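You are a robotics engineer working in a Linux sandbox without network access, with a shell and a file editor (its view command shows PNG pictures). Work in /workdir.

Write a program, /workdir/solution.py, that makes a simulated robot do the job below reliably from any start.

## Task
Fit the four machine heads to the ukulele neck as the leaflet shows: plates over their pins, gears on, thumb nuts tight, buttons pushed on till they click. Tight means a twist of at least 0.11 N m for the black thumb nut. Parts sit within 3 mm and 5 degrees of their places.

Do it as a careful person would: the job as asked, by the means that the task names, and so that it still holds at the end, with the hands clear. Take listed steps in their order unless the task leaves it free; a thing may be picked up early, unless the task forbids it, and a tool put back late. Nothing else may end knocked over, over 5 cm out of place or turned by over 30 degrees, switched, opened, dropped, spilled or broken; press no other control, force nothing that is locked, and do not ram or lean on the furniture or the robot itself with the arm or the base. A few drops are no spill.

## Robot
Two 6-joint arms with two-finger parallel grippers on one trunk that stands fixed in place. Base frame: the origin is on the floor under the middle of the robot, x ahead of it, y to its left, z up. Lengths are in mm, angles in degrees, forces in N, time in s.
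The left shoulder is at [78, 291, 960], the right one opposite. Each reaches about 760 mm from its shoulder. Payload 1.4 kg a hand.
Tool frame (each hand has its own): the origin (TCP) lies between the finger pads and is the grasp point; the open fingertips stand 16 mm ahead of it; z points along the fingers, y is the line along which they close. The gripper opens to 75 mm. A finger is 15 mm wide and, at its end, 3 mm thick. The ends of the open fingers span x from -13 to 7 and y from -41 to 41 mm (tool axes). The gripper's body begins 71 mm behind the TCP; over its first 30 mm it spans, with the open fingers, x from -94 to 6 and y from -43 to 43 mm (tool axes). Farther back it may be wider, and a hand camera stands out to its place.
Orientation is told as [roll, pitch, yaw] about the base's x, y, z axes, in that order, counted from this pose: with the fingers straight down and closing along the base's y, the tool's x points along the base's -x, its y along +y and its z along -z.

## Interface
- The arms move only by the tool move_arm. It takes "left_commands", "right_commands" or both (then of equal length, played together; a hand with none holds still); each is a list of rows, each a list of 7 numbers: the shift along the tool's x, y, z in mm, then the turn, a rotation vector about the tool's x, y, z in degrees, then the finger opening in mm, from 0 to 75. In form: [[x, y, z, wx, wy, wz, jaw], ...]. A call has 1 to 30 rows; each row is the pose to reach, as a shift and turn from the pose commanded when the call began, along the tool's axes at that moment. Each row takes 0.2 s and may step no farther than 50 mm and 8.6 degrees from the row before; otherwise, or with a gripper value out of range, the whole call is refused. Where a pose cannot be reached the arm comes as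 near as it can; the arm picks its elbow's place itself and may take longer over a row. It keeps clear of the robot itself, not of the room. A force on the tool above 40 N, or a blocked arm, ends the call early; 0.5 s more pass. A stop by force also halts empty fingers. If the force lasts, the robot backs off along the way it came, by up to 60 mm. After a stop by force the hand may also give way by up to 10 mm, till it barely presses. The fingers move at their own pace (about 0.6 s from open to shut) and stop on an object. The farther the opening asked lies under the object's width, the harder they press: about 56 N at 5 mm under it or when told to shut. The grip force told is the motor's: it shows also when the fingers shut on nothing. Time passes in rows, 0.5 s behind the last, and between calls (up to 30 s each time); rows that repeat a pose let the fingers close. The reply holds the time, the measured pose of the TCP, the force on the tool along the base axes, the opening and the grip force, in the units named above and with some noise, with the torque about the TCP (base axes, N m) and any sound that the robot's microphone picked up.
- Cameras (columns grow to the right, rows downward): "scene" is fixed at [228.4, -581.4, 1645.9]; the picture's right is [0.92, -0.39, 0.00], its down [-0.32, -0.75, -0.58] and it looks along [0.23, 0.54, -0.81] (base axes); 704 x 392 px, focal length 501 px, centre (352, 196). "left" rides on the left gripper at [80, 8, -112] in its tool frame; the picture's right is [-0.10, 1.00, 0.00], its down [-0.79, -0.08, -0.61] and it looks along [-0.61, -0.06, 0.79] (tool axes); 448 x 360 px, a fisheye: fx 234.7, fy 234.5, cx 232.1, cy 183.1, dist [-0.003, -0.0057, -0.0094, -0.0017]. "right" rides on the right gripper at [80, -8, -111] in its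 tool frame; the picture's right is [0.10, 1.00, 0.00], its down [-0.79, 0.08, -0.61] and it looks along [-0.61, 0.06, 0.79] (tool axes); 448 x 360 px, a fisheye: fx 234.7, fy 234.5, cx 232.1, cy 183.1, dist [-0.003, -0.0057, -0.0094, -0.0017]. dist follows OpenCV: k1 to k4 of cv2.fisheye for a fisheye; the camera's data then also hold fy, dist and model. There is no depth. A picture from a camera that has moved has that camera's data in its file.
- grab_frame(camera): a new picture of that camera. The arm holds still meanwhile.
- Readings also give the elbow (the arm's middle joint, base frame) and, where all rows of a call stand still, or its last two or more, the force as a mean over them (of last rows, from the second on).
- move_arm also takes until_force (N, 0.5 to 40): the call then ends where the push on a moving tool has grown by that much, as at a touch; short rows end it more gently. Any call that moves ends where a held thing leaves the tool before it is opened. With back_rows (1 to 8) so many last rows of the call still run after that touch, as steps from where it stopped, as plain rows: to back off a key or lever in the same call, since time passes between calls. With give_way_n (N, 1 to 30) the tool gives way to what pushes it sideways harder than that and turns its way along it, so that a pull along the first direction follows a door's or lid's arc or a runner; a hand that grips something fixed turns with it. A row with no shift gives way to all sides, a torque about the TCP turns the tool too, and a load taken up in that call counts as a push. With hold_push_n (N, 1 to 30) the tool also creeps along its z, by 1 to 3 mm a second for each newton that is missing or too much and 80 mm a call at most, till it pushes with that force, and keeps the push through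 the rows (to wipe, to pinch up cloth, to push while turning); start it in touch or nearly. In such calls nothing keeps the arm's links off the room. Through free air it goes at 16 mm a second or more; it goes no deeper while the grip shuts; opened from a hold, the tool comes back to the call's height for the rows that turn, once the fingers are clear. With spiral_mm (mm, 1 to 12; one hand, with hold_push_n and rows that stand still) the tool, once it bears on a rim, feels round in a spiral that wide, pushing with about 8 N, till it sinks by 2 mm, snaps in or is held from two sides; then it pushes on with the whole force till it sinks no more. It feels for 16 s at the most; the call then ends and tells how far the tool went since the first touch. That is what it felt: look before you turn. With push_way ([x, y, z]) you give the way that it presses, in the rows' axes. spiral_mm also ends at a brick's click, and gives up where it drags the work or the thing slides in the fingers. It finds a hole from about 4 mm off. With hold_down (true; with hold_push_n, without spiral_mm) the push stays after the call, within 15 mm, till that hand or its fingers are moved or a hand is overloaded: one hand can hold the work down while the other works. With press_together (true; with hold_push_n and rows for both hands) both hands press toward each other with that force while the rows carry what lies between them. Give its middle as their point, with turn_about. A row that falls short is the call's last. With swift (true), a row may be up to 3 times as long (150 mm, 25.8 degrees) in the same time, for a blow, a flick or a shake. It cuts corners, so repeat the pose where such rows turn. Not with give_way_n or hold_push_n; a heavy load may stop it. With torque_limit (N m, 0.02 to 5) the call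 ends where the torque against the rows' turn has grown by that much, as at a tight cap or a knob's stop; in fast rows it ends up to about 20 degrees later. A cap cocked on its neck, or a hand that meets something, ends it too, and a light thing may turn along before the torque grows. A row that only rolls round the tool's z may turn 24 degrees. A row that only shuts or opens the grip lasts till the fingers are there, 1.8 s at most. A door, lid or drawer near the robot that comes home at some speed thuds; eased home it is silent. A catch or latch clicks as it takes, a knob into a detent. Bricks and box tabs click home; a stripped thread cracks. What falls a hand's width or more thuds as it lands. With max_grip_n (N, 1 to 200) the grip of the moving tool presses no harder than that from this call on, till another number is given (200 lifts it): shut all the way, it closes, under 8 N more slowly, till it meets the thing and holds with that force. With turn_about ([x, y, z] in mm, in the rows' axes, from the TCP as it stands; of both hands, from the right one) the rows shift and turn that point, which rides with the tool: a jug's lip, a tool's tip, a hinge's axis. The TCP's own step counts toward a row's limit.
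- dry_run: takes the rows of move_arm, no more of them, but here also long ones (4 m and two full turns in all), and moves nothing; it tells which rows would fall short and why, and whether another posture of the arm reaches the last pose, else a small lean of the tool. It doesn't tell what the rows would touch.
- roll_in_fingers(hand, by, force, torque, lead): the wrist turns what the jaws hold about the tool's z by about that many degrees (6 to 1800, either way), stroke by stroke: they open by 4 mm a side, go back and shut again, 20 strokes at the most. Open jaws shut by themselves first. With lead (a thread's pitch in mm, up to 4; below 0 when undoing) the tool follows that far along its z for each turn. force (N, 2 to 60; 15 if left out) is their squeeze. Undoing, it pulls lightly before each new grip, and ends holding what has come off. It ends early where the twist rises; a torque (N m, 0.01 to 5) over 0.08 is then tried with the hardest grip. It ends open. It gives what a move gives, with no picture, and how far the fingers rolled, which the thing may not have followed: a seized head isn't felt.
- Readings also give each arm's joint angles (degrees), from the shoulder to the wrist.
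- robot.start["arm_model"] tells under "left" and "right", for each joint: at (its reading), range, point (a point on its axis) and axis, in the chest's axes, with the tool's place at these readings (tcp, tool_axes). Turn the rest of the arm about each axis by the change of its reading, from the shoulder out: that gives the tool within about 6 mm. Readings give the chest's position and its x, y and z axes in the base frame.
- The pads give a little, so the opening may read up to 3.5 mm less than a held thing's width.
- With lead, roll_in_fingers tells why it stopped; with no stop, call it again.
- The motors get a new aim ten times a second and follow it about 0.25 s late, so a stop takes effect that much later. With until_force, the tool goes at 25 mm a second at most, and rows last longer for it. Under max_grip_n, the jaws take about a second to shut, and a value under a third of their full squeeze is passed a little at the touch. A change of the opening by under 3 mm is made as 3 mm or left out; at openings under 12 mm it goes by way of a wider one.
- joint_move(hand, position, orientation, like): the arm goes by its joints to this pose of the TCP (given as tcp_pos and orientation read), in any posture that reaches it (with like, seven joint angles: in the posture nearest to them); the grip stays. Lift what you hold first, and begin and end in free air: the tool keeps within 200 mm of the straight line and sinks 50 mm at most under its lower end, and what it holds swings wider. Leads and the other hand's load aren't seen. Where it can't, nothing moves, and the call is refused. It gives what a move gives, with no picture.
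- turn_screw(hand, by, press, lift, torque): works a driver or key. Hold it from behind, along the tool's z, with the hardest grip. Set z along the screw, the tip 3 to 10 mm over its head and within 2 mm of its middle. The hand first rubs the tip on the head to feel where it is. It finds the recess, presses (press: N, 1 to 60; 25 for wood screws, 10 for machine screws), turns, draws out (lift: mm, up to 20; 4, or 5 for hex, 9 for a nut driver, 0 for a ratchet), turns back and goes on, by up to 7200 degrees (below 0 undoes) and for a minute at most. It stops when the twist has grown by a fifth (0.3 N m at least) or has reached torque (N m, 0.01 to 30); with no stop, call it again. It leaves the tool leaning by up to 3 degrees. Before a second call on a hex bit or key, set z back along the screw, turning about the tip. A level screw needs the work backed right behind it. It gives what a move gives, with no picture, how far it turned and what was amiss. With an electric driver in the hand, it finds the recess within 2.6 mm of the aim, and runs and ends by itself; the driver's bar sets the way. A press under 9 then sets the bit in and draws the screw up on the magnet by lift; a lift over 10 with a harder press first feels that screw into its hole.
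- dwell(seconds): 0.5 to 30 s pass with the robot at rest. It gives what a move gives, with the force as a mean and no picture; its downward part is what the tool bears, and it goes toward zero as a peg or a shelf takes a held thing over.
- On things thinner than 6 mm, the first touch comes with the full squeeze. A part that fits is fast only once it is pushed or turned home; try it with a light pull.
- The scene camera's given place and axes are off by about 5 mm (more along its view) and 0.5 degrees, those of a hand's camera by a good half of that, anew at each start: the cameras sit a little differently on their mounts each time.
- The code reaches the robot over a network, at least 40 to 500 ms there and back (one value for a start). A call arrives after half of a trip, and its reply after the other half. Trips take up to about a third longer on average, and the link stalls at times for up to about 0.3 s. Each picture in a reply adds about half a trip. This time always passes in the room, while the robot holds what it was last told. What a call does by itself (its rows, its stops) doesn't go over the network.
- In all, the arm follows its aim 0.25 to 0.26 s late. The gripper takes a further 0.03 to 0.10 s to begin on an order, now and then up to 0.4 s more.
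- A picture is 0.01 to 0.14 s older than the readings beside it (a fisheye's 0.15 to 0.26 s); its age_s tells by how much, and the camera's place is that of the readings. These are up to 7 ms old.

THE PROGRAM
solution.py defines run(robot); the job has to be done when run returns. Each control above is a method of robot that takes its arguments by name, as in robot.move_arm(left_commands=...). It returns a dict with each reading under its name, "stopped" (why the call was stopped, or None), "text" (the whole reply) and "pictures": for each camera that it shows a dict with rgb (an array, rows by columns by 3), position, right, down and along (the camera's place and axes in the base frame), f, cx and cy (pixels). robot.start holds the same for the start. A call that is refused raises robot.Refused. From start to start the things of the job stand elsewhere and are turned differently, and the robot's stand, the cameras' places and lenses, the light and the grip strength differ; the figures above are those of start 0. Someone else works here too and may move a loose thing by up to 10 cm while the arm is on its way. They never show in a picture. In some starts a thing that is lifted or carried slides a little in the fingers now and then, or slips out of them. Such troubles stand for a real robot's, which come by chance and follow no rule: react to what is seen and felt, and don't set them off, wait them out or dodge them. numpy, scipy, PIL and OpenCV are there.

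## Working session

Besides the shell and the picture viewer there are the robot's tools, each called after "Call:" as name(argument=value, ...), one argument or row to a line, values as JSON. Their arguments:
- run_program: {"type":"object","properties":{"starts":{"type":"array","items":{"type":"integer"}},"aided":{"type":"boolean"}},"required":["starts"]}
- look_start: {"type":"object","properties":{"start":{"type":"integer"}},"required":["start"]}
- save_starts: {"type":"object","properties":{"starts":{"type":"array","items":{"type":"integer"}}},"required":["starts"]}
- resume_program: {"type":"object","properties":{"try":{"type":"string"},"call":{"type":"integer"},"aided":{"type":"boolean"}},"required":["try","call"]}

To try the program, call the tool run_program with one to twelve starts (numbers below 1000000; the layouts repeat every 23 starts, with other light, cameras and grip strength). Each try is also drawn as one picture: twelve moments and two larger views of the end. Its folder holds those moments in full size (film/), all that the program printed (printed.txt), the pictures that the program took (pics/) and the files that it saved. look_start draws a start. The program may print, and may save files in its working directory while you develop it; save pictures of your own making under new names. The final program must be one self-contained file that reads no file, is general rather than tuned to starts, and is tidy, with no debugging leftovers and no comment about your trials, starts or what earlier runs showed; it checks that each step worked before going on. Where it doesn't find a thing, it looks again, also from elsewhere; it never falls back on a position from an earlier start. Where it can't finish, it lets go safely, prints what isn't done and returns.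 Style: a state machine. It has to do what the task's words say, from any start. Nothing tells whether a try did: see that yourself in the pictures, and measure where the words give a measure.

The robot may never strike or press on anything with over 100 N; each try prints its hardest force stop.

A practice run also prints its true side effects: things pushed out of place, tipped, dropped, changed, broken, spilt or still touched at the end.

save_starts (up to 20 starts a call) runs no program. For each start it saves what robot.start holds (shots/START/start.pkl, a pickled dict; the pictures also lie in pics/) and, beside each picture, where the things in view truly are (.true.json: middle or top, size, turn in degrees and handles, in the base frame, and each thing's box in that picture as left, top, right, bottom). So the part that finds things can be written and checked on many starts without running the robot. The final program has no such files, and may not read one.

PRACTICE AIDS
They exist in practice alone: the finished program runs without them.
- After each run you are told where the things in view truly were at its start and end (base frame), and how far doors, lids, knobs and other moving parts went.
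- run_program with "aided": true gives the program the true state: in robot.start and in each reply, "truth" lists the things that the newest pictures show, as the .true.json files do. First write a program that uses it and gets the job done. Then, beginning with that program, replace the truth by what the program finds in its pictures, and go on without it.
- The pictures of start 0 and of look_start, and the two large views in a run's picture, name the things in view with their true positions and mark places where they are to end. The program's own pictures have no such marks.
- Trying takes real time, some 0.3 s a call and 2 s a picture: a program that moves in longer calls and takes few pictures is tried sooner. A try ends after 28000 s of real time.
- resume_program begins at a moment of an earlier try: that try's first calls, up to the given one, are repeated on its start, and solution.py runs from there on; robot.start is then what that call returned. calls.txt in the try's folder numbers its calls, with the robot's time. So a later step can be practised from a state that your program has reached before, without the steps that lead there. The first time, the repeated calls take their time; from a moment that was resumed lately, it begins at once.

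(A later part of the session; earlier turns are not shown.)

```bash
cd /workdir && cat dev/src/60_arm.py dev/src/65_room.py dev/src/70_shop.py
```

```text
# -------------------------------------------------------------------------------------- motion

class Trouble(Exception):
    """A step did not go as meant."""


class Arm:
    """Sends one arm along joint postures and keeps track of the pose it was last told."""

    STEP_MM, STEP_DEGREES = 36, 6
    STIFFNESS = np.array([80, 80, 80, 10, 10, 10])  # N m per radian

    def __init__(self, robot, belief, side):
        self.robot, self.side = robot, side
        self.model = ArmModel(belief, robot.start, side)
        self.linkage = self.model.linkage
        self.reply = robot.start
        self.aim, self.settled = self.model.read, 0
        self.jaw = min(self.gap, 75)
        self.held = None

    @property
    def gap(self):
        return self.reply[self.side + "_finger_gap"]

    @property
    def force(self):
        return np.array(self.reply.get(self.side + "_mean force", self.reply[self.side + "_force"]))

    @property
    def torque(self):
        return np.array(self.reply[self.side + "_wrist_torque"])

    @property
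    def pose(self):
        return self.model.pose

    @property
    def aimed_joints(self):
        return self.linkage.joints(self.aim)

    def send(self, postures, jaws=None, **options):
        """Play one row per posture. Returns why the robot ended early, if it did."""
        poses = self.linkage.pose(np.clip(postures, self.linkage.limits[:, 0] + 1, self.linkage.limits[:, 1] - 1))
        jaws = np.broadcast_to(self.jaw if jaws is None else jaws, len(poses))
        while len(poses):
            twists = twist_of(inverse(self.aim) @ poses[:30])
            steps = np.linalg.norm(np.diff(twists, axis=0, prepend=0).reshape(-1, 2, 3), axis=2)
            allowed = (steps < np.array([49, 8.5]) * (1 + 2 * options.get("swift", 0))).all(1)
            count = int(np.cumprod(allowed & (np.linalg.norm(twists[:, 3:], axis=1) < 175)).sum())
            if count == 0:
                poses, jaws = np.r_[[self.aim @ twisted(twists[0] / 2)], poses], np.r_[jaws[0], jaws]
                continue
            rows = np.c_[twists[:count], np.clip(jaws[:count], 0, 75)].tolist()
            try:
                self.reply = self.robot.move_arm(**{self.side + "_commands": rows}, **options)
            except self.robot.Refused as refusal:
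                return str(refusal)
            ended = self.reply["stopped"] or next((key for key in self.reply if "out of reach" in key), None)
            self.aim, self.jaw = read_pose(self.reply, self.side) if ended else poses[count - 1], jaws[count - 1]
            self.model.note(self.reply, self.aim)
            if ended:
                self.settled = 0
                return ended
            poses, jaws = poses[count:], jaws[count:]
        return None

    def between(self, postures, step=STEP_MM):
        """Rows from the present aim through these postures."""
        rows = [self.aimed_joints]
        for goal in postures:
            if self.linkage.spare(goal) < -1:
                raise Trouble(f"the {self.side} arm does not reach there")
            poses = self.linkage.pose(np.linspace(rows[-1], goal, 13))
            twists = twist_of(inverse(poses[:-1]) @ poses[1:]) * 12
            need = max(np.linalg.norm(twists[:, :3], axis=1).max() / step,
                       np.linalg.norm(twists[:, 3:], axis=1).max() / self.STEP_DEGREES)
            rows += list(np.linspace(rows[-1], goal, int(need) + 2)[1:])
        return rows[1:]

    def strain(self, q, point, force, torque=(0, 0, 0)):
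        """How far beyond a posture to aim for a point of the tool to exert a force and a torque (N m)."""
        load = np.r_[np.degrees(force) / 1000, torque] @ self.linkage.jacobian(q, point)
        return np.degrees(load / self.STIFFNESS) * (1 + self.model.BENDING)

    def rocked(self, rows, point=TIP, count=9):
        """The rows with a rocking about a point of the tool that dies away at the last of them.

        It moves every joint beyond its friction, which so leaves the joints where they are aimed."""
        slope = self.linkage.jacobian(rows[0], point)
        turn = np.r_[0, 0, 0, carry(spin(2, rows[-1][0]), (0.95, 0.85, 0.5))]
        swing = np.linalg.solve(slope.T @ slope + 0.01 * np.eye(6), slope.T @ turn)
        rows = list(rows) + [rows[-1]] * count
        return [row + swing * min(left / count, 1) * (-1) ** left for left, row in zip(range(len(rows))[::-1], rows)]

    def play(self, rows, jaws=None, **options):
        ended = self.send(rows, jaws, **options)
        if ended:
            raise Trouble(f"the {self.side} arm ended early: {ended}")

    def move(self, postures, jaw=None, settle=False, step=STEP_MM):
        """Go through free air."""
        rows = self.between(postures, step)
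        self.play(rows + (self.rocked(rows[-1:]) if settle else []), jaw)
        if settle:
            self.settled += 1
            self.aim = self.aim @ twisted(twist_of(inverse(self.aim) @ self.model.read) / min(self.settled, 10))

    def glide(self, goal, point=TIP, force=(0, 0, 0), torque=(0, 0, 0), step=3):
        """Go a short way to a true pose and press there with a point of the tool."""
        q = self.model.joints_for(goal)
        rows = self.between([q], step)
        if np.any(force) or np.any(torque):
            rows += list(q + np.outer((0, 0, 0.3, 0.6, 1), self.strain(q, point, force, torque)))
        self.play(self.rocked(rows, point))

    def within_reach(self, pose):
        """The pose, leaned toward or away from the shoulder as little as the joints need."""
        tip, leans = carry(pose, TIP), span(24, 2)
        pivot = flat(*tip, bearing(tip - self.linkage.foot))
        poses = pivot @ spin(1, leans) @ inverse(pivot) @ pose
        return poses[np.argmax(np.minimum(self.linkage.spare(self.model.joints_for(poses)), 2) - np.abs(leans) / 100)]

    def lift(self, height, step=6):
        self.glide(self.within_reach(raised(self.pose, height)), step=step)

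    def seek(self, goal, point, force, reach, phase=0):
        """Press lightly with a point of the tool while it circles ever wider across the force."""
        across = np.linalg.svd(force[None])[2][1:]
        shares = np.r_[np.sqrt(np.arange(19) / 18), 0]
        angles = phase + 0.8 * np.arange(20)
        shifts = reach * shares[:, None] * np.c_[np.cos(angles), np.sin(angles)] @ across
        q = self.model.joints_for(frame(shifts) @ goal)
        q += self.strain(q[0], point, force)
        self.play(self.rocked(self.between(q[:1], 6) + list(q), point))

    def set_jaw(self, *openings):
        self.play([self.aimed_joints] * len(openings), openings)


# ----------------------------------------------------------------------------------- the room

def box_distance(points, low, high):
    over = np.maximum(np.subtract(low, points), points - high)
    return np.linalg.norm(np.maximum(over, 0), axis=-1) + np.minimum(over.max(-1), 0)


def hand_balls(gap):
    """Balls (x, y, z, radius) that cover the hand; the first eight are the fingers' ends."""
    ends = [(5.5, 1.5, 15, 1.5), (-3, 1.5, 15, 1.5), (4, 3, 0, 3), (-16, 2.5, 0, 3)]
    roots = [(1, 6, -20, 6), (-35, 5, -20, 6), (-3, 10, -42, 10), (-32, 9, -42, 10), (-62, 8, -42, 10),
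             (-5, 12, -62, 12), (-45, 12, -62, 12), (-83, 12, -62, 12)]
    fingers = [(x, way * (gap / 2 + y), z, r) for x, y, z, r in ends + roots for way in (-1, 1)]
    body = [(x, y, -86, 17) for x in (-10, -44, -78) for y in (-30, 30)]
    return np.array(fingers + body + [(-44, 0, -125, 34), (-44, 0, -170, 40), (30, 0, -140, 12), (86, 0, -119, 24)], float)


class Heights:
    """How high things stand on the bench, carved out of the views that show it bare."""

    CELL, CORNER, CELLS = 3.0, np.array([0.0, -750.0]), (310, 500)
    LEVELS = np.array([4, 12, 24, 40, 60, 90, 130, 180, 240.0])

    def __init__(self, shop):
        self.floor = shop.bench.pose[2, 3]
        self.cells = self.CORNER + self.CELL * grid(*map(np.arange, self.CELLS))
        standing = np.ones(len(self.cells), bool)
        self.layers = []
        for level in self.LEVELS:
            points = np.c_[self.cells, np.full(len(self.cells), self.floor + level)][standing]
            seen, clear, bare = sum(view.votes(points, shop) for view in shop.survey)
            if not self.layers:
                self.bare = ((bare >= 1) & (bare >= 0.7 * seen)).reshape(self.CELLS)
            standing[standing] = (seen > 0) & (clear < 0.25 * seen)
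            layer = standing.reshape(self.CELLS).astype(np.uint8)
            self.layers.append(cv2.morphologyEx(layer, cv2.MORPH_OPEN, np.ones((3, 3), np.uint8)))
        self.distances = None

    def leave_out(self, parts):
        """Parts are kept track of one by one, so their places count as bare here."""
        for part in parts:
            near = np.linalg.norm(self.cells - part.middle[:2], axis=1) < part.shape.radius + 7
            self.bare |= near.reshape(self.CELLS)
            for layer in self.layers:
                layer[near.reshape(self.CELLS)] = 0
        self.distances = np.dstack([self.spread(1 - layer) for layer in self.layers])

    def spread(self, free):
        return np.minimum(cv2.distanceTransform(free.astype(np.uint8), cv2.DIST_L2, 5) * self.CELL, 300)

    def at(self, table, points):
        index = np.clip(np.round((points[..., :2] - self.CORNER) / self.CELL), 0, np.subtract(self.CELLS, 1)).astype(int)
        return table[index[..., 0], index[..., 1]]

    def distance(self, points):
        tops = self.floor + np.append(self.LEVELS[1:], 300)
        return np.hypot(self.at(self.distances, points), np.maximum(points[..., 2:] - tops, 0)).min(-1)


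class View:
    """A picture with the readings that belong to it."""

    def __init__(self, picture, arm):
        self.picture, self.model, self.q = picture, arm.model, arm.model.q
        self.fingers = finger_shape(round(arm.gap, 1))

    def cameras(self, x):
        return self.model.camera_poses(x, self.q)

    @property
    def camera(self):
        return self.cameras(self.model.belief.mean)

    def open_pixels(self):
        """Where the picture shows the room and not the hand."""
        pixels = grid(*map(np.arange, self.picture.size // 4)) * 4 + 1.5
        into = inverse(self.model.pose_at(self.q)) @ self.camera
        hidden = self.fingers.hides(into[:3, 3], carry(into, 400 * self.picture.rays(pixels)), 2.5)
        mask = (self.picture.shows(pixels) & ~hidden).reshape(self.picture.size // 4).T
        return cv2.resize(mask.astype(np.float32), self.picture.size.tolist(), interpolation=cv2.INTER_NEAREST)

    def colours(self, points):
        """The colours that the picture has at points of the room, and which of them it shows."""
        pixels = self.picture.project(carry(inverse(self.camera), points))
        return sample(self.picture.colour, pixels), sample(self.open_pixels, pixels) > 0.5

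    def unscreened(self, points, shop, beyond=1.0):
        """Which rays to the points, drawn out that many times, miss the platform, the neck and the leaflet."""
        eye = self.camera[:3, 3]
        free = np.ones(len(points), bool)
        for shape, pose in ((PLATFORM, np.eye(4)), (NECK, shop.neck.pose), (LEAFLET, shop.leaflet.pose)):
            into = inverse(pose)
            for solid in shape.solids[:2]:
                free[free] = solid.entry(carry(into, eye), carry(into, points[free]), 6 if shape is LEAFLET else 2) > beyond
        return free

    def votes(self, points, shop):
        """For each point: seen; seen in front of the bench or the floor; seen in front of the bench."""
        colour, shown = self.colours(points)
        shown &= np.linalg.norm(points - self.camera[:3, 3], axis=1) < 650
        shown[shown] = self.unscreened(points[shown], shop, 3)
        bare = likeness("bench", colour) > 0.5
        floor = (colour[:, 0] > 0.1) & (colour[:, 1] > 0.15)
        return np.array([shown, shown & (bare | floor), shown & bare], int)


class Shop:
    """What is known about the bench and both arms, with the means to look and to move safely."""

    def __init__(self, robot):
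        self.robot, self.belief = robot, Filter()
        self.arms = [Arm(robot, self.belief, side) for side in SIDES]
        self.bench_colours = {side: np.array([0.2, 0.44, 4.8]) for side in SIDES}
        self.bench = self.neck = self.leaflet = self.heights = None
        self.parts, self.survey = [], []
        self.random = np.random.default_rng(0)

    def other(self, arm):
        return self.arms[1 - self.arms.index(arm)]

    # ---- looking

    def look(self, arm):
        """Take a picture and set the hand's pose right by the neck, if it shows."""
        data = self.robot.grab_frame(camera=arm.side)["pictures"][arm.side]
        picture = Picture(data, self.bench_colours[arm.side])
        self.bench_colours[arm.side] = picture.bench_colour
        view = View(picture, arm)
        view.anchored = self.neck is not None and self.measure(view, self.neck, 0.45, 40)
        return view

    def tracker(self, view, shape, thing=None):
        into = inverse(view.camera)
        screens = [(view.fingers, into @ view.model.pose_at(view.q)), (PLATFORM, into)]
        screens += [(other.shape, into @ other.pose) for other in [self.neck, self.leaflet] + self.parts
                    if other is not None and other is not thing]
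        return Tracker(view.picture, shape, screens)

    def measure(self, view, thing, support=0.5, count=12, slack=None, shape=None):
        """Correct the estimates by a thing's outline. False if the picture doesn't bear it out.

        The slack tells how far the thing may have shifted since it was last seen."""
        shape = shape or (thing.shape if thing.parent is self.bench else LIFTED_SHAPES[thing.kind])
        return self.take_in(self.tracker(view, shape, thing), thing, support, count, slack,
                            lambda x: inverse(view.cameras(x)) @ thing.poses(x))

    def measure_fingers(self, view):
        return self.take_in(Tracker(view.picture, view.fingers, []), None, 0.6, 40, None,
                            lambda x: inverse(view.cameras(x)) @ view.model.true_poses(x, view.q))

    def take_in(self, tracker, thing, support, count, slack, function):
        expected, slope = self.belief.linearise(function)
        cov = slope @ self.belief.cov @ slope.T
        sighting, shifted = tracker.find(expected, cov), False
        if slack is not None:
            wide = cov + np.diag(np.square(slack))
            other = tracker.find(expected, wide)
            shifted = other.support > sighting.support + 0.12 or (
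                other.support > sighting.support - 0.03 and other.misfit(expected, wide) + 8 < other.misfit(expected, cov))
            if shifted:
                sighting, cov = other, wide
        off = twist_of(inverse(expected) @ sighting.pose)
        surprise = np.sqrt(off @ np.linalg.solve(cov + 1e-3 * np.eye(6), off))
        good = sighting.support >= support and sighting.count >= count and surprise < 7
        trace("sight", (thing.kind if thing else "fingers") + "*" * bool(shifted), tracker, sighting, off, cov, surprise, good)  # dev
        if good:
            if shifted:
                self.belief.loosen(thing, slack)
            self.belief.update(function, sighting.pose, sighting.information, sighting.pull)
        return good

    def note_touch(self, thing, point, base, level):
        """A point of a hand or of what it holds rests at a level of the bench's or the neck's frame."""
        def place(x):
            return frame(carry(inverse(base.poses(x)) @ thing.poses(x), point))

        seen = place(self.belief.mean)
        trace("touch", seen[2, 3] - level)  # dev
        seen[2, 3] = level
        self.belief.update(place, seen, np.diag([0, 0, 1 / 0.4 ** 2, 0, 0, 0]), np.zeros(6))

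    # ---- keeping clear

    def distances(self, points):
        """From points to the nearest obstacle but the arms, the bench's top, the neck and the loose parts."""
        found = [box_distance(points, PLATFORM.corners.min(0), PLATFORM.corners.max(0)) - 8]
        if self.leaflet is not None:
            local = carry(inverse(self.leaflet.pose @ spin(1, 30)), points)
            found.append(box_distance(local, (0, -210, -100), (150, 210, 297)))
        if self.heights is not None:
            found.append(self.heights.distance(points))
        return np.min(found, axis=0)

    def beside_neck(self, points):
        """How far points lie beside the neck and its cradle, seen from above."""
        local = carry(inverse(self.neck.pose), points)[..., :2]
        return np.minimum(box_distance(local, (-47, -112), (47, 90)), box_distance(local, (-28, -400), (28, -100)))

    def clearance(self, arm, q, gap, skip=None, working=False):
        """The least room round the hand in each posture. At work, the fingers' ends may touch down."""
        balls = hand_balls(gap)
        if arm.held is not None and not working:
            load = carry(arm.held.seen_from(arm.model), box(*zip(arm.held.shape.corners.min(0), arm.held.shape.corners.max(0))))
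            balls = np.vstack([balls, np.c_[load, np.zeros(8)]])
        points = carry(arm.model.pose_at(q), balls[:, :3])
        room = self.distances(points)
        if not working:
            other = self.other(arm)
            elbow, wrist, tool = other.linkage.links(other.model.q)
            for ball in (*np.linspace(elbow[:3, 3], wrist[:3, 3], 4), *carry(tool, [(-44, 0, -150), (-44, 0, -50), (60, 0, -115)])):
                room = np.minimum(room, np.linalg.norm(points - ball, axis=-1) - 85)
        shoulder = carry(frame(arm.linkage.foot) @ spin(2, q[..., 0]), (arm.linkage.offset, 0, 0))
        elbow = arm.linkage.links(q)[0][..., :3, 3]
        for share, radius in ((-0.1, 75), (0.25, 55), (0.5, 50)):
            room = np.minimum(room, np.linalg.norm(points - (shoulder + share * (elbow - shoulder))[..., None, :], axis=-1) - radius)
        ends = 8 if working else 0
        if self.neck is not None:
            local = carry(inverse(self.neck.pose), points)
            below = np.minimum.reduce([
                box_distance(local, (-48, -112, -60), (48, 92, 0)), box_distance(local, (-30, -400, -60), (30, -100, 4)),
                box_distance(local, (-36, -45, 0), (36, 45, 21)), local[..., 2] + NECK_HEIGHT])
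            if working:
                beside = np.minimum(box_distance(local, (-48, -112, -60), (48, 92, -8)),
                                    box_distance(local, (-30, -400, -60), (30, -100, 4)))
                below[..., :ends] = np.where(local[..., :ends, 2] > -5, 99, beside[..., :ends])
            room = np.minimum(room, below)
        for part in self.parts:
            if part is not skip and part is not arm.held and part.parent is self.bench:
                local = carry(inverse(part.pose), points)
                room = np.minimum(room, box_distance(local, part.shape.corners.min(0), part.shape.corners.max(0)))
        return (room - balls[:, 3]).min(-1)

    def travel(self, arm, goal, jaw=None, settle=True):
        """Go to a true pose of the hand, rising and drawing in as far as the way needs."""
        if self.clearance(arm, arm.model.q, arm.gap) < 2:
            arm.lift(25)
        start, end = arm.aimed_joints, arm.model.joints_for(arm.within_reach(goal))
        gap = max(arm.gap, jaw or 0)
        need = min(22.0, self.clearance(arm, np.array([start, end]), gap).min() - 1.5)
        routes = []
        for rise, draw in itertools.product((0, 30, 60, 100, 150, 220), (0, 40, 100)):
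            top = min(arm.pose[2, 3], goal[2, 3]) + rise
            vias = [self.drawn_in(arm, q, top, draw) for q in (start, end)]
            stops = [start, *vias, end]
            route = np.concatenate([np.linspace(a, b, count) for a, b, count in zip(stops, stops[1:], (5, 24, 5))])
            if arm.linkage.spare(route).min() > min(3, arm.linkage.spare(np.array([start, end])).min() - 0.1):
                room = self.clearance(arm, route, gap)
                short = max(need - room.min(), 0) + max(22 - room[9:-9].min(), 0) * ramp(np.abs(end - start).max(), 5, 12)
                routes.append((30 * short + rise + draw, stops[1:]))
                if short == 0 and draw == 0:
                    break
        if not routes:
            raise Trouble("no way leads there")
        arm.move(min(routes, key=lambda route: route[0])[1], jaw, settle)

    @staticmethod
    def drawn_in(arm, q, top, draw):
        pose = arm.linkage.pose(q)
        pose[:2, 3] -= draw * unit(pose[:2, 3] - arm.linkage.foot[:2])
        pose[2, 3] += max(top - arm.model.pose_at(q)[2, 3], 0)
        return arm.linkage.joints(pose)

    def park(self, arm):
        swing = 12 * np.sign(arm.linkage.foot[1])
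        goal = lookout(arm, swing, 240, 50, 0)
        if np.linalg.norm(arm.pose[:3, 3] - goal[:3, 3]) > 30:
            self.travel(arm, goal, settle=False)


def hand_pose(place, heading, tilt, point=TIP):
    """The hand with a point of it at a place, the fingers leaning toward a heading and closing level."""
    return frame(place) @ spin(2, heading) @ spin(1, 180 - np.asarray(tilt, float)) @ frame(-np.asarray(point))


def lookout(arm, swing, out, up, tilt, turn=0):
    """A pose told from the arm's own shoulder."""
    place = carry(frame(arm.linkage.foot) @ spin(2, swing) @ frame(np.stack(np.broadcast_arrays(out, 0, up), -1)), (0, 0, 0))
    return hand_pose(place, np.add(swing, turn), tilt, (0, 0, 0))
```

```bash
cd /workdir && cat dev/src/73_parts.py dev/src/75_survey.py dev/src/80_grasp.py
```

```text
# ------------------------------------------------------------------------------- finding parts

@dataclass
class Find:
    """A part that the pictures show on the bench."""
    kind: str
    pose: np.ndarray
    support: float
    snugness: float = 0.0

    @property
    def middle(self):
        return carry(self.pose, SHAPES[self.kind].middle)


# For each kind: the radius that it fills on the bench and the ring round it that it leaves free.
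BLOBS = {"plate": (14, 30, 36), "gear": (9, 16, 21), "nut": (7, 14, 19), "button": (10, 18, 23)}


def blobs(shop, views, kind, centre, reach):
    """Places on the bench where the views have a patch of this kind's colour and size, best first."""
    steps = span(reach + 40, 2.0)
    cells = grid(centre[0] + steps, centre[1] + steps, [shop.bench.pose[2, 3] + (2 if kind == "plate" else 5)])
    total, count = np.zeros((2, len(cells)), np.float32)
    for view in views:
        near = np.flatnonzero(np.linalg.norm(cells - view.camera[:3, 3], axis=1) < 600)
        colour, shown = view.colours(cells[near])
        weight = shown * view.unscreened(cells[near], shop) * (300 / np.linalg.norm(cells[near] - view.camera[:3, 3], axis=1)) ** 4
        if kind == "plate":
            total[near] += weight * (1 - likeness("bench", colour)) * ramp(colour[:, 1], 0.08, -0.02)
        else:
            total[near] += weight * likeness(SHAPES[kind].solids[0].material, colour)
        count[near] += weight
    share = (total / (count + 0.01)).reshape(len(steps), -1)
    inner, low, high = BLOBS[kind]
    radii = np.linalg.norm(grid(span(high, 2.0), span(high, 2.0)), axis=1).reshape(len(span(high, 2.0)), -1)
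    disc, ring = radii <= inner, (radii >= low) & (radii <= high)
    merit = cv2.filter2D(share, -1, (disc / disc.sum() - ring / ring.sum()).astype(np.float32))
    peaks = np.flatnonzero((merit > 0.4) & (merit == cv2.dilate(merit, np.ones((inner + 1, inner + 1), np.uint8))))
    peaks = peaks[(np.abs(cells[peaks, :2] - centre[:2]).max(1) <= reach) & (shop.beside_neck(cells[peaks]) > 2)]
    return cells[peaks[np.argsort(-merit.ravel()[peaks])][:14]]


def identify(shop, views, kind, place, skip=None):
    """Fit a kind's shape near a place in the nearest views that show it."""
    shape = SHAPES[kind]
    views = [view for view in views if view.colours(place[None])[1][0] and view.unscreened(place[None], shop)[0]]
    views = sorted(views, key=lambda view: np.linalg.norm(view.camera[:3, 3] - place))[:4]
    trackers = [(shop.tracker(view, shape, skip), inverse(view.camera)) for view in views]
    shifts = np.pad(grid(span(5, 1.7), span(5, 1.7)), ((0, 0), (0, 4)))
    trials = []
    for yaw in range(0, 360, 10) if kind in ("plate", "button") else [0]:
        pose = flat(*place[:2], shop.bench.pose[2, 3], yaw)
        merit = sum((tracker.scores(into @ pose, shifts, 2.0) for tracker, into in trackers[:2]), np.zeros(len(shifts)))
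        trials.append((merit.max(), pose @ twisted(shifts[merit.argmax()])))
    finds = []
    for _, pose in sorted(trials, key=lambda trial: -trial[0])[:5]:
        cov = np.diag(np.square([2.5, 2.5, 0.5, 0.1, 0.1, 8 if len(trials) > 1 else 0]))
        sightings = [(tracker.fit(into @ pose, into @ pose, cov, (3, 2, 1.5)), into) for tracker, into in trackers]
        sightings = [(sighting, inverse(into) @ sighting.pose) for sighting, into in sightings if sighting.count >= 12]
        if sightings:
            weights = np.array([sighting.count for sighting, _ in sightings]) ** 2
            twist = np.average([twist_of(inverse(pose) @ seen) for _, seen in sightings], axis=0, weights=weights)
            marks = np.average([(sighting.support, sighting.snugness) for sighting, _ in sightings], axis=0, weights=weights)
            finds.append(Find(kind, pose @ twisted(twist * (1, 1, 0, 0, 0, 1)), *marks))
    return max(finds, key=lambda find: find.snugness, default=Find(kind, flat(*place), 0.0))


def detect(shop, views, kinds, centre, reach, skip=None):
    """The parts that the views show round a place, the surest first, no two in one spot."""
    finds = [identify(shop, views, kind, place, skip) for kind in kinds for place in blobs(shop, views, kind, centre, reach)]
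    kept = []
    for find in sorted(finds, key=lambda find: -find.support):
        if find.support > 0.3 and all(np.linalg.norm(find.middle - other.middle) > 22 for other in kept):
            kept.append(find)
    return kept


# -------------------------------------------------------------------------------------- survey

def find_neck(shop):
    """Look about from high up and match the neck's shape to the mahogany that shows."""
    views = []
    for inward, turn in ((-5, 0), (30, 10), (10, -35), (25, 45)):
        for arm in shop.arms:
            way = -np.sign(arm.linkage.foot[1])
            shop.travel(arm, lookout(arm, way * inward, 250, 50, 18, way * turn), 75)
            views.append(shop.look(arm))
            shop.measure_fingers(views[-1])
        if len(views) >= 4:
            merit, x, y, z, yaw = max(match_neck(views, z) for z in arm.linkage.foot[2] - np.arange(120, 241, 30))
            trace("neck", merit, x, y, z, yaw)  # dev
            if merit > 0.4:
                shop.bench = Thing(shop.belief, "bench", None, None, flat(0, 0, z - NECK_HEIGHT), [0, 0, 25, 0, 0, 0])
                shop.neck = Thing(shop.belief, "neck", NECK, shop.bench, flat(x, y, NECK_HEIGHT, yaw), [25, 25, 0.2, 0.05, 0.05, 5])
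                return views
    raise Trouble("the neck is not to be seen")


def match_neck(views, z):
    cells = grid(np.arange(100, 900, 6), np.arange(-700, 700, 6), [z])
    total, count = np.zeros((2, len(cells)), np.float32)
    for view in views:
        colour, shown = view.colours(cells)
        weight = shown / np.linalg.norm(cells - view.camera[:3, 3], axis=1) ** 4 * 400 ** 4
        total += weight * likeness("wood", colour) * ramp(colour[:, 1], 0.25, 0.15)
        count += weight
    wood = (total / (count + 0.05)).reshape(134, 234)
    best = []
    for yaw in range(-90, 91, 5):
        stencil = np.zeros((121, 121), np.uint8)
        for outline in (HEADSTOCK, grid((-22, 22), (-330, -100))[[0, 1, 3, 2]]):
            corners = carry(spin(2, yaw), np.c_[outline, 0 * outline[:, 0]])[:, 1::-1] / 6 + 60
            cv2.fillConvexPoly(stencil, cv2.convexHull(np.round(corners).astype(np.int32)), 1)
        rim = cv2.dilate(stencil, np.ones((11, 11), np.uint8)) - stencil
        merit = cv2.filter2D(wood, -1, (stencil / stencil.sum() - rim / rim.sum()).astype(np.float32), borderType=cv2.BORDER_CONSTANT)
        best.append((merit.max(), *cells[merit.argmax()], yaw))
    return max(best)


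def find_leaflet(shop):
    """Try the leaflet at all places behind the neck against the survey's pictures."""
    guesses = grid(np.arange(30, 220, 8), np.arange(-280, 1, 12), np.arange(-24, 25, 3))
    middle = shop.neck.pose @ flat(110, -140, -NECK_HEIGHT)
    twists = np.zeros((len(guesses), 6))
    twists[:, [0, 1, 5]] = guesses - (110, -140, 0)
    merit = 0
    for view in shop.survey:
        merit = merit + shop.tracker(view, LEAFLET).sparse_scores(inverse(view.camera) @ middle, twists)
    local = inverse(shop.bench.pose) @ middle @ twisted(twists[np.argmax(merit)])
    trace("leaflet", guesses[np.argmax(merit)], merit.max())  # dev
    shop.leaflet = Thing(shop.belief, "leaflet", LEAFLET, shop.bench, local, [6, 8, 0, 0, 0, 2])


def viewpoints(shop, arm, target, distances, lowest):
    """Postures, clear of everything, from which the camera has the target well in view."""
    options = grid(distances, span(105, 15), np.arange(-20, 41, 10))
    gaze = unit(np.array([0, -0.28, 1.0]))
    points = carry(arm.model.mount, options[:, :1] * gaze)
    poses = hand_pose(target, bearing(target - arm.linkage.foot) + options[:, 1], options[:, 2], points)
    q = arm.model.joints_for(poses)
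    tips = carry(poses, TIP)
    fit = (arm.linkage.spare(q) > 6) & (tips[:, 2] > shop.bench.pose[2, 3] + lowest)
    fit[fit] = shop.clearance(arm, q[fit], 75) > 25
    return poses[fit], options[fit]


def calibrate(shop, arm, distances, lowest, count):
    """See the headstock from postures that differ as much as they can."""
    taken, seen = [], 0
    for _ in range(count + 2):
        poses, options = viewpoints(shop, arm, shop.neck.pose[:3, 3], distances, lowest)
        if seen == count or not len(poses):
            break
        marks = options / (60, 60, 18)
        if taken:
            merit = np.linalg.norm(marks[:, None] - taken, axis=2).min(1) - 0.5 * marks[:, 0] - 0.3 * np.abs(marks[:, 1])
        else:
            merit = -np.abs(marks[:, 1]) - 0.5 * marks[:, 0]
        taken.append(marks[merit.argmax()])
        shop.travel(arm, poses[merit.argmax()], 75)
        view = shop.look(arm)
        shop.survey.append(view)
        seen += view.anchored
    return seen


def cover(shop, arm, cells, wanted, count, height=190):
    """Take the views that show most of the cells; wanted tells how many more views each needs."""
    options = grid(span(75, 15), np.arange(200, 481, 40), (-15, 0, 15), span(80, 40))
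    poses = lookout(arm, options[:, 0], options[:, 1], shop.bench.pose[2, 3] + height - arm.linkage.foot[2], options[:, 2], options[:, 3])
    q = arm.model.joints_for(poses)
    local = carry(inverse(shop.neck.pose) @ poses, (0, 0, 0))
    fit = (arm.linkage.spare(q) > 6) & (np.abs(local[:, 1]) < 330) & (local[:, 0] < 40)
    fit[fit] = shop.clearance(arm, q[fit], 75) > 30
    poses, sample_view = poses[fit], next(view for view in shop.survey if view.model is arm.model)
    worth = []
    for camera in poses @ arm.model.mount:
        shown = sample(sample_view.open_pixels, sample_view.picture.project(carry(inverse(camera), cells))) > 0.5
        for shape, pose in ((PLATFORM, np.eye(4)), (NECK, shop.neck.pose), (LEAFLET, shop.leaflet.pose)):
            into = inverse(pose)
            shown[shown] = shape.solids[0].entry(carry(into, camera[:3, 3]), carry(into, cells[shown]), 15) > 1
        worth.append(shown * ramp(np.linalg.norm(cells - camera[:3, 3], axis=1), 560, 380))
    worth, views = np.array(worth), []
    for _ in range(count * (len(poses) > 0)):
        gains = worth @ np.maximum(wanted, 0) ** 2
        best = gains.argmax()
        if gains[best] < 0.02 * len(cells):
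            break
        wanted -= worth[best]
        shop.travel(arm, poses[best], 75)
        views.append(shop.look(arm))
        worth[np.linalg.norm((poses @ arm.model.mount - poses[best] @ arm.model.mount)[:, :3, 3], axis=1) < 60] = 0
    return views


def bench_cells(shop):
    """Points all over the part of the bench that the arms can get at."""
    cells = carry(shop.neck.pose, grid(np.arange(-320, 281, 30), np.arange(-440, 441, 30), [4 - NECK_HEIGHT]))
    reach = np.min([np.linalg.norm(cells[:, :2] - arm.linkage.foot[:2], axis=1) for arm in shop.arms], axis=0)
    return cells[(reach < 760) & (shop.distances(cells) > 0)]


def survey(shop):
    lookouts = find_neck(shop)
    shop.survey = []
    arms = sorted(shop.arms, key=lambda arm: np.linalg.norm(arm.linkage.foot - shop.neck.pose[:3, 3]))
    for arm in arms:
        shop.park(shop.other(arm))
        if not calibrate(shop, arm, (260, 320, 400, 500), 190, 3):
            raise Trouble(f"the {arm.side} camera does not make out the headstock")
    shop.survey += lookouts
    find_leaflet(shop)
    cells = bench_cells(shop)
    wanted = np.full(len(cells), 3.0)
    for arm in arms[::-1]:
        shop.park(shop.other(arm))
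        calibrate(shop, arm, (180, 220), 95, 2)
        shop.survey += cover(shop, arm, cells, wanted, 5)
    shop.heights = Heights(shop)
    shop.heights.leave_out([])


# ------------------------------------------------------------------------------------- grasps

@dataclass(frozen=True)
class Kind:
    """How a kind of part is held, and where it ends in the frame of its seat."""
    name: str
    pinch: tuple  # where the pads take it, and the height of their lowest corner
    width: float
    opening: float
    is_round: bool
    home: tuple
    entry: tuple  # from its home to where the fitting begins
    stages: tuple = ()  # on the way down its post: the height to reach, the margin and the push
    rest: float = 0  # how high over its home it comes to rest


KINDS = {
    "plate": Kind("machine head plate", (0, SHAFT_Y, PLATE_THICKNESS), 8, 18, False, (0, 0, 0), (0, 0, 22),
                  ((13, 2.5, 0), (0, 1.3, 4))),
    "gear": Kind("brass gear", (0, 0, 2), 24, 38, True, (0, 0, PLATE_THICKNESS), (0, 0, 20),
                 ((11, 2.5, 0), (5, 1.8, 3))),
    "nut": Kind("thumb nut", (0, 0, 2), 18, 32, True, (0, 0, PLATE_THICKNESS + 8), (0, 0, 11),
                ((6, 1.0, 3),), 6.2),
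    "button": Kind("tuning button", (-1, 0, 0), 27.5, 41, False, (-43.5, SHAFT_Y, SHAFT_Z - 4.5), (-15, 0, 0)),
}
TILTS = np.arange(-30, 46, 5.0)
HEADINGS = np.arange(0, 360, 15.0)
HOVER = 35


def grip_pose(place, heading, tilt):
    """The hand with its pads over a place and their lowest corner at its height."""
    pinch = np.stack(np.broadcast_arrays(np.interp(tilt, (0, 45), (-0.8, 2)), 0, 12), -1)
    pose = hand_pose(place, heading, tilt, pinch)
    pose[..., 2, 3] += np.asarray(place)[..., 2] - carry(pose, TOES)[..., 2].min(-1)
    return pose


@dataclass
class Grasp:
    """An arm, with the hand's heading told from the part's x axis, and its tilt."""
    arm: Arm
    turn: float
    tilt: float

    def pose(self, kind, pose):
        return grip_pose(carry(pose, KINDS[kind].pinch), yaw_of(pose) + self.turn, self.tilt)


def awkwardness(shop, arm, ways, opening, skip=None):
    """What speaks against each way, a list of the hand's poses; infinite where it can't be taken."""
    q = arm.model.joints_for(np.array(ways))
    spare = arm.linkage.spare(q).min(0)
    cost = np.full(spare.shape, np.inf)
    fit = spare > 4.5
    if fit.any():
        room = shop.clearance(arm, q[:, fit], opening, skip, working=True).min(0)
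        cost[fit] = np.where(room > 1, 20 / np.clip(room, 1, 15) + 20 / np.minimum(spare[fit] - 3, 25), np.inf)
    return cost


def grasp_costs(shop, kind, poses, turns, skip=None, entry=(0, 0, 0)):
    """The costs of holding a part at these poses, over arm, pose, turn and tilt."""
    places = carry(poses, KINDS[kind].pinch)[:, None, None]
    hands = grip_pose(places, (yaw_of(poses)[:, None] + turns)[..., None], TILTS)
    before = frame(poses[:, :3, :3] @ np.array(entry, float))[:, None, None] @ hands
    ways = [hands, raised(before, HOVER if entry[2] == 0 else 10)] + [before] * bool(entry[0])
    taste = np.abs(TILTS - 8) / 12
    return np.array([awkwardness(shop, arm, ways, KINDS[kind].opening, skip) + taste for arm in shop.arms])


def free_spots(shop, part):
    """Bare places on the bench, well apart, where a part can be set down."""
    heights = shop.heights
    room = heights.spread(heights.bare).ravel()
    for other in shop.parts:
        if other is not part and other.parent is shop.bench:
            room = np.minimum(room, np.linalg.norm(heights.cells - other.middle[:2], axis=1) - other.shape.radius)
    room = np.minimum(room, shop.beside_neck(np.c_[heights.cells, np.zeros(len(room))]) - 15)
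    reach = np.array([np.linalg.norm(heights.cells - arm.linkage.foot[:2], axis=1) for arm in shop.arms])
    merit = np.minimum(room, part.shape.radius + 25) - 0.08 * np.abs(reach - 390).min(0) - 0.03 * reach.max(0)
    merit[room < part.shape.radius + 6] = -np.inf
    spots = []
    while len(spots) < 10 and np.isfinite(merit.max()):
        spots.append(heights.cells[merit.argmax()])
        merit[np.linalg.norm(heights.cells - spots[-1], axis=1) < 55] = -np.inf
    return np.array(spots).reshape(-1, 2)


def spot_poses(shop, part, spots, options):
    """The part's poses for options of (the spot's number, yaw)."""
    centres = np.c_[spots[options[:, 0].astype(int)], np.full(len(options), shop.bench.pose[2, 3])]
    return frame(centres) @ spin(2, options[:, 1]) @ flat(*-part.shape.middle[:2])


@dataclass
class Plan:
    """How to take a part, and the level pose to bring it to: its home, or a stop on the bench."""
    grasp: Grasp
    goal: np.ndarray
    direct: bool
    cost: float


def plan_move(shop, part, home, stops=True, whim=0):
    """The cheapest grasp that gets a part home, if need be by setting it down and taking it anew.

    A whim varies the choice, so that what has failed isn't tried in just the same way."""
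    kind = KINDS[part.kind]
    turns = HEADINGS if kind.is_round else np.array([0.0, 180.0])

    def by_hold(costs):
        """A round part is held alike from every heading."""
        return costs.min(2, keepdims=True) if kind.is_round else costs

    taking = grasp_costs(shop, part.kind, part.pose[None], turns, part)
    taking += int(whim) * shop.random.uniform(0, 1, taking.shape)
    fitting = grasp_costs(shop, part.kind, home[None], turns, part, kind.entry)
    goals, ending, onward = home[None], fitting, np.zeros(1)
    if stops and np.isfinite(taking.min()) and (taking + by_hold(fitting)).min() > 16:
        spots = free_spots(shop, part)
        options = grid(np.arange(len(spots)), [0] if kind.is_round else HEADINGS)
        poses = spot_poses(shop, part, spots, options)
        resting = grasp_costs(shop, part.kind, poses, turns, part)
        holds, rest = by_hold(resting), by_hold(fitting)
        for _ in range(2):
            after = (holds + rest).min((0, 2, 3)) + 4
            rest = np.minimum(rest, (holds + after[:, None, None]).min(1, keepdims=True, initial=np.inf))
        goals, ending, onward = np.concatenate([goals, poses]), np.concatenate([fitting, resting], 1), np.append(0, after)
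    total = taking + by_hold(ending) + onward[:, None, None]
    side, goal, turn, tilt = np.unravel_index(total.argmin(), total.shape)
    swivel = turns[ending[side, goal, :, tilt].argmin()] - turns[turn] if kind.is_round else 0
    return Plan(Grasp(shop.arms[side], turns[turn], TILTS[tilt]), goals[goal] @ spin(2, swivel), goal == 0, total.min())
```

```bash
cd /workdir && cat dev/src/85_skills.py dev/src/86_stock.py dev/src/87_nut.py dev/src/88_button.py
```

```text
# ------------------------------------------------------------------------------------- skills

DOWN = np.array([0.0, 0.0, -1.0])
ON_BENCH = np.array([3, 3, 0, 0, 0, 8.0])
IN_HAND = np.array([2.5, 1, 2.5, 3, 8, 5.0])
ON_SEAT = np.array([0.4, 0.4, 0.3, 0.5, 0.5, 1.5])
OFF_SEAT = np.array([2, 2, 5, 5, 5, 5.0])


class Missing(Trouble):
    """A part is not where it was last seen."""


def slack_of(part, slack):
    """A round part's turn about its own axis doesn't show."""
    return slack * (1, 1, 1, 1, 1, not KINDS[part.kind].is_round)


def lay(shop, part, pose, doubt):
    """From now on the part lies flat on the bench near this pose."""
    local = inverse(shop.bench.pose) @ pose
    part.put(shop.bench, flat(*local[:2, 3], 0, yaw_of(local)), slack_of(part, ON_BENCH * doubt))


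def hand_for(arm, pose):
    """The hand's pose that gives its part this pose."""
    return pose @ inverse(arm.held.seen_from(arm.model))


def touch_down(shop, arm, pose, level):
    """Lower the fingers' ends on to something at a level over the bench, and learn the hand's height."""
    toe = TOES[carry(pose, TOES)[:, 2].argmin()]
    for _ in range(3):
        arm.glide(pose, toe, 2.5 * DOWN)
        if arm.model.pose_at(arm.aimed_joints)[2, 3] < arm.pose[2, 3] - 1.5 or arm.force[2] > 1.5:
            break
        pose = raised(pose, -3)
    above = carry(arm.pose, toe)[2] - shop.bench.pose[2, 3] - level
    if above > 4.5:
        raise Trouble("the fingers came down on top of something")
    shop.note_touch(arm.model, toe, shop.bench, level)


def pick(shop, part, grasp):
    arm, kind = grasp.arm, KINDS[part.kind]
    arm.move([arm.model.joints_for(raised(grasp.pose(part.kind, part.pose), 15 - kind.pinch[2]))], kind.opening, settle=True)
    if not shop.measure(shop.look(arm), part, slack=slack_of(part, ON_BENCH)):
        raise Missing(f"the {kind.name} has gone")
    if part.parent is shop.bench:
        level = kind.pinch[2] * (part.kind == "plate")
        touch_down(shop, arm, raised(grasp.pose(part.kind, part.pose), level - kind.pinch[2]), level)
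    arm.glide(grasp.pose(part.kind, part.pose))
    note("pick off", twist_of(inverse(grasp.pose(part.kind, part.pose)) @ arm.pose))  # dev
    arm.set_jaw(kind.width + 4, kind.width - 1, 0, 0, 0)
    note("gap", arm.gap, arm.reply[arm.side + "_finger_force"])  # dev
    if not -4 < arm.gap - kind.width < 2.5:
        raise Missing(f"the fingers did not close on the {kind.name}")
    take_over(arm, part, grasp.turn)
    arm.move([arm.model.joints_for(raised(arm.pose, HOVER))], step=12)


def take_over(arm, part, turn):
    """The part is in the fingers: they have centred it and turned it square."""
    kind, hand = KINDS[part.kind], arm.pose
    pinch = carry(part.pose, kind.pinch)
    pinch -= hand[:3, 1] * ((pinch - hand[:3, 3]) @ hand[:3, 1])
    heading = np.degrees(np.arctan2(-hand[0, 1], hand[1, 1]))
    pose = flat(*pinch, heading - (0 if kind.is_round else turn)) @ frame(-np.array(kind.pinch))
    part.put(arm.model, inverse(hand) @ pose, slack_of(part, np.array([0.7, 0.4, 0.4, 0.8, 0.8, 1.5])))
    arm.held = part


def check_hold(shop, arm):
    """Look at the held part, and at the neck if it shows. Returns the view, if the part is made out."""
    part = arm.held
    if not holds(arm):
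        raise Missing(f"the {KINDS[part.kind].name} has slipped out")
    view = shop.look(arm)
    return view if shop.measure(view, part, 0.4, 10, slack_of(part, IN_HAND)) else None


def holds(arm):
    return arm.held is not None and arm.gap > KINDS[arm.held.kind].width - 5


def let_go(shop, arm, parent, opening):
    part, arm.held = arm.held, None
    if part is not None:
        part.hand_over(parent)
    q = arm.model.q
    arm.play([q] * 5, [arm.jaw, arm.jaw, opening, opening, opening])
    arm.glide(raised(arm.pose, 18), step=6)


def set_down(shop, arm, goal):
    """Lay the held part on the bench."""
    part = arm.held
    shop.travel(arm, hand_for(arm, raised(goal, 25)))
    check_hold(shop, arm)
    arm.glide(hand_for(arm, goal), carry(part.seen_from(arm.model), KINDS[part.kind].pinch), 3 * DOWN, step=4)
    note("set down at", part.seen_from(shop.bench)[2, 3], arm.force)  # dev
    let_go(shop, arm, shop.bench, KINDS[part.kind].opening)
    lay(shop, part, part.pose, 0.5)


def offset(shop, part, home):
    """The part's twist from its home, which is told in the neck's frame."""
    return twist_of(inverse(home) @ part.seen_from(shop.neck))


def line_up(shop, arm, goal):
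    """Bring the held part to a pose in the neck's frame, looking and correcting."""
    seen = False
    for attempt in range(4):
        view = check_hold(shop, arm)
        seen |= view is not None
        off = offset(shop, arm.held, goal)
        note("line up", seen, off, arm.held.doubt(shop.neck))  # dev
        if view and view.anchored and attempt and np.linalg.norm(off[:3]) < 1.8:
            return
        hand = hand_for(arm, shop.neck.pose @ goal)
        if np.linalg.norm(off[3:]) > 15 or arm.linkage.spare(arm.model.joints_for(hand)) < 1:
            raise Trouble("the part has shifted too far in the fingers")
        arm.glide(hand)
    if not seen:
        raise Trouble("the part can't be made out in the fingers")


def sink(shop, arm, home, height, margin, force):
    """Lower the held part along its post to a height over its home, feeling round where it catches."""
    part = arm.held
    for attempt in range(6):
        point = part.seen_from(arm.model)[:3, 3]
        if attempt:
            check_hold(shop, arm)
            caught = max(height, offset(shop, part, home)[2] - 1)
            arm.seek(hand_for(arm, shop.neck.pose @ raised(home, caught)), point, 2 * DOWN, 1.6 + 0.4 * attempt, 2 * attempt)
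        arm.glide(hand_for(arm, shop.neck.pose @ raised(home, height)), point, force * DOWN)
        note("lower", attempt, height, force, offset(shop, part, home), arm.force)  # dev
        if offset(shop, part, home)[2] < height + margin:
            return
    raise Trouble(f"the {KINDS[part.kind].name} does not go down its post")


def find_on_seat(shop, arm, part, pose):
    """Look for a part that was let go near a pose in the neck's frame, also from higher up."""
    for rise in (0, 25, 30):
        if rise:
            shop.travel(arm, raised(arm.pose, rise), 50)
        part.put(shop.neck, pose, slack_of(part, ON_SEAT))
        if shop.measure(shop.look(arm), part, slack=slack_of(part, OFF_SEAT)):
            return True
    return False


# ------------------------------------------------------------------------------- keeping stock

def take_stock(shop, views, kinds, centre, reach):
    """Add the parts that the views show and that aren't known yet. Returns how many are likely ones."""
    added = 0
    for find in detect(shop, views, kinds, centre, reach):
        if all(np.linalg.norm(find.middle - part.middle) > 20 for part in shop.parts):
            part = Thing(shop.belief, find.kind, SHAPES[find.kind], shop.bench, np.eye(4), np.zeros(6))
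            lay(shop, part, find.pose, 1)
            part.trust = find.support
            shop.parts.append(part)
            added += part.trust > 0.5
    shop.heights.leave_out([part for part in shop.parts if part.parent is shop.bench and part.trust > 0.4])
    return added


def look_round(shop, kind, centre, reach):
    """Take new views of the bench round a place until they show a part of the kind that isn't known yet."""
    cells = bench_cells(shop)
    cells = cells[np.linalg.norm(cells[:, :2] - centre[:2], axis=1) < reach]
    wanted, views = np.full(len(cells), 3.0), []
    for arm in sorted(shop.arms, key=lambda arm: np.linalg.norm(arm.linkage.foot - centre)):
        shop.park(shop.other(arm))
        views += cover(shop, arm, cells, wanted, 2 + reach // 150, shop.random.uniform(130, 190))
        if take_stock(shop, views, [kind], centre, reach):
            return True
    return False


def confirm(shop, view, part):
    """Make sure from close by that a part lies where it is thought to, and how it is turned."""
    if not shop.measure(view, part, slack=slack_of(part, ON_BENCH)):
        return False
    find = identify(shop, [view], part.kind, part.middle, part)
    note("confirm", part.kind, find.support, find.snugness, wrap(yaw_of(find.pose) - yaw_of(part.pose)))  # dev
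    if not KINDS[part.kind].is_round and abs(wrap(yaw_of(find.pose) - yaw_of(part.pose))) > 15 and find.support > 0.7:
        lay(shop, part, find.pose, 0.5)
    return True


def resting_place(shop, arm):
    """A level pose on a bare spot of the bench to which the hand can bring what it holds."""
    part = arm.held
    spots = free_spots(shop, part)
    options = grid(np.arange(len(spots)), HEADINGS)
    poses = spot_poses(shop, part, spots, options)
    hands = hand_for(arm, poses)
    cost = awkwardness(shop, arm, [hands, raised(hands, HOVER)], KINDS[part.kind].opening, part)
    if not np.isfinite(cost.min(initial=np.inf)):
        raise Trouble("there is no place to lay the part down")
    return poses[(cost + np.linalg.norm(twist_of(inverse(arm.pose) @ hands), axis=1) / 100).argmin()]


# ---------------------------------------------------------------------------- turning the nuts

class NutTurner:
    """Turns a thumb nut with the fingers, stroke by stroke, sweeping just over the worm."""

    HEIGHT, STEP, OPENING = 14.0, 8, 29
    LIGHT_GRIP = 15  # slips on the nut before it can harm the thread
    SEATED_TWIST, TIGHT_TWIST = 0.1, 0.22  # as read, with the wrist's friction in them

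    def __init__(self, shop, nut, home):
        self.shop, self.nut, self.home = shop, nut, home
        self.arm, self.tilt, self.arc = self.longest_arc()
        note("ARC", self.arm.side, self.tilt, self.arc[[0, -1]])  # dev

    def hands(self, headings, tilt, rise=0):
        return grip_pose(carry(self.shop.neck.pose, (*self.home[:2, 3], self.HEIGHT + rise)), headings, tilt)

    def longest_arc(self):
        """The arm, the tilt and the headings, clockwise, with which the nut can be turned farthest at a time."""
        headings = np.arange(200, -201, -self.STEP)
        hands = self.hands(headings, TILTS[:, None])
        arcs = []
        for arm in self.shop.arms:
            good = awkwardness(self.shop, arm, [hands, raised(hands, 25)], self.OPENING, self.nut) < 7
            for tilt, row in zip(TILTS, good):
                for first, last in np.flatnonzero(np.diff(np.r_[0, row, 0])).reshape(-1, 2):
                    trim = max(last - first - 21, 0) // 2
                    arc = headings[first + trim:last - trim]
                    arcs.append((len(arc) * self.STEP - 1.5 * abs(tilt - 5), arm, tilt, arc))
        if not arcs:
            raise Trouble("no hand can turn the nut")
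        return max(arcs, key=lambda arc: arc[0])[1:]

    def postures(self, headings, rise=0, press=0):
        q = self.arm.model.joints_for(self.hands(headings, self.tilt, rise))
        return q + np.array([self.arm.strain(row, TIP, press * DOWN) for row in q])

    def arrive(self):
        """See the nut from both ends of the arc, which also teaches the arm's errors along it."""
        self.shop.park(self.shop.other(self.arm))
        for heading in self.arc[[-1, 0]]:
            self.shop.travel(self.arm, self.hands(heading, self.tilt, 26), self.OPENING)
            self.height()

    def height(self):
        """How high over its home the nut is seen; None if it doesn't show."""
        self.shop.belief.loosen(self.nut, [0, 0, 1.5, 0, 0, 0])
        seen = self.shop.measure(self.shop.look(self.arm), self.nut, 0.4)
        note("HEIGHT", seen, offset(self.shop, self.nut, self.home))  # dev
        return offset(self.shop, self.nut, self.home)[2] if seen else None

    def stroke(self, centre):
        """Turn through the arc with a light grip and come back open. Returns the twist at its end."""
        arm = self.arm
        if centre:
            arm.glide(self.hands(self.arc[0], self.tilt))
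        q = self.postures(self.arc, press=2)
        arm.play([q[0]] * 5 + list(q[1:]), 0, max_grip_n=self.LIGHT_GRIP)
        twist, gap = arm.torque[2], arm.gap
        note("STROKE", "gap", gap, arm.reply[arm.side + "_finger_force"], arm.force, arm.torque, arm.model.lag[5], arm.reply.get("heard"))  # dev
        q = self.postures(self.arc, rise=1)
        arm.play([q[-1]] * 3 + list(q[-1:0:-2]) + [q[0]], self.OPENING, max_grip_n=200, swift=True)
        if abs(gap - KINDS["nut"].width) > 4:
            raise Missing("the thumb nut is not between the fingers")
        return twist

    def run_down(self):
        """Turn until the nut bears on the gear."""
        for count in range(36):
            twist = self.stroke(centre=count < 4)
            if twist > self.SEATED_TWIST or count % 5 == 4:
                height = self.height()
                if height is not None and height < 1 and (twist > self.SEATED_TWIST or height < -0.3):
                    return
        raise Trouble("the thumb nut does not run down")

    def tighten(self):
        """Turn with the full grip by a few degrees at a time until the twist is felt twice running."""
        arm, felt = self.arm, 0
        arm.glide(self.hands(self.arc[1], self.tilt))
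        arm.set_jaw(20, 0, 0, 0)
        for q in self.postures(np.arange(self.arc[1], self.arc[-1], -3), press=1):
            arm.play([q])
            felt = felt + 1 if arm.torque[2] > self.TIGHT_TWIST else 0
            note("TIGHTEN", arm.torque, arm.model.lag[5], arm.reply.get("heard"))  # dev
            if felt == 2:
                break
        let_go(self.shop, arm, None, self.OPENING)
        return felt == 2


# ------------------------------------------------------------------------ pushing the buttons on

class ButtonPusher:
    """Finds the shaft with the held button's socket and pushes the button home."""

    MOUTH = -9.3  # how far from its home the button meets the shaft's end
    PUSHES = (13, 18, 24)

    def __init__(self, shop, arm, plate):
        self.shop, self.arm, self.plate, self.button = shop, arm, plate, arm.held

    @property
    def home(self):
        return button_home(self.shop, self.plate)

    @property
    def off(self):
        return offset(self.shop, self.button, self.home)

    @property
    def socket(self):
        return carry(self.button.seen_from(self.arm.model), (13.5, 0, 4.5))

    def along(self, force):
        return force * (self.shop.neck.pose @ self.home)[:3, 0]

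    def hand(self, depth):
        return hand_for(self.arm, self.shop.neck.pose @ self.home @ flat(depth, 0))

    def go(self, depth, force=0):
        self.arm.glide(self.hand(depth), self.socket, self.along(force))
        note("BUTTON", depth, force, self.off, self.arm.force)  # dev
        return self.off

    def sight(self):
        view = check_hold(self.shop, self.arm)
        if view:
            self.shop.measure(view, self.plate, 0.5, shape=SHAFT)
        note("SHAFT", twist_of(self.plate.seen_from(self.shop.neck)), self.off)  # dev

    def enter(self):
        """Press lightly on the shaft's end and feel round until the socket takes it."""
        for attempt in range(12):
            if attempt % 3:
                self.arm.seek(self.hand(self.MOUTH + 1), self.socket, self.along(1.8), 1.8 + 0.15 * attempt, 2 * attempt)
                note("SEEK", self.off)  # dev
            else:
                if attempt:
                    self.go(self.MOUTH - 5)
                self.sight()
            off = self.go(self.MOUTH + 3, 1.5)
            if off[0] > self.MOUTH + 2.8:
                if np.abs(off[1:3]).max() < 4:
                    return
                self.go(self.MOUTH - 5)
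        raise Trouble("the button's socket does not find the shaft")

    def push(self):
        """Push in ever harder pulses until it clicks; without a click, try it with a light pull."""
        arm = self.arm
        self.go(-2, 2)
        for force in self.PUSHES:
            q = arm.model.joints_for(self.hand(self.off[0]))
            strain = arm.strain(q, self.socket, self.along(force))
            rising = np.linspace(0, 1, int(np.abs(strain).max() / 5) + 3)
            rows = list(q + np.outer(np.r_[rising, 1, 1, 1, rising[:0:-1], 2 / force], strain))
            arm.send(arm.between(rows[:1]) + rows[1:])
            note("PUSH", force, self.off, arm.reply.get("heard"), arm.reply["stopped"])  # dev
            if any(sound in str(arm.reply.get("heard")) for sound in ("snap", "click")):
                return
        depth = self.off[0]
        if self.go(depth - 3, -2.5)[0] < depth - 3:
            raise Trouble("the button has not clicked")


def button_home(shop, plate):
    seat = plate.seen_from(shop.neck)
    return flat(*seat[:2, 3], 0, yaw_of(seat)) @ frame(KINDS["button"].home)
```

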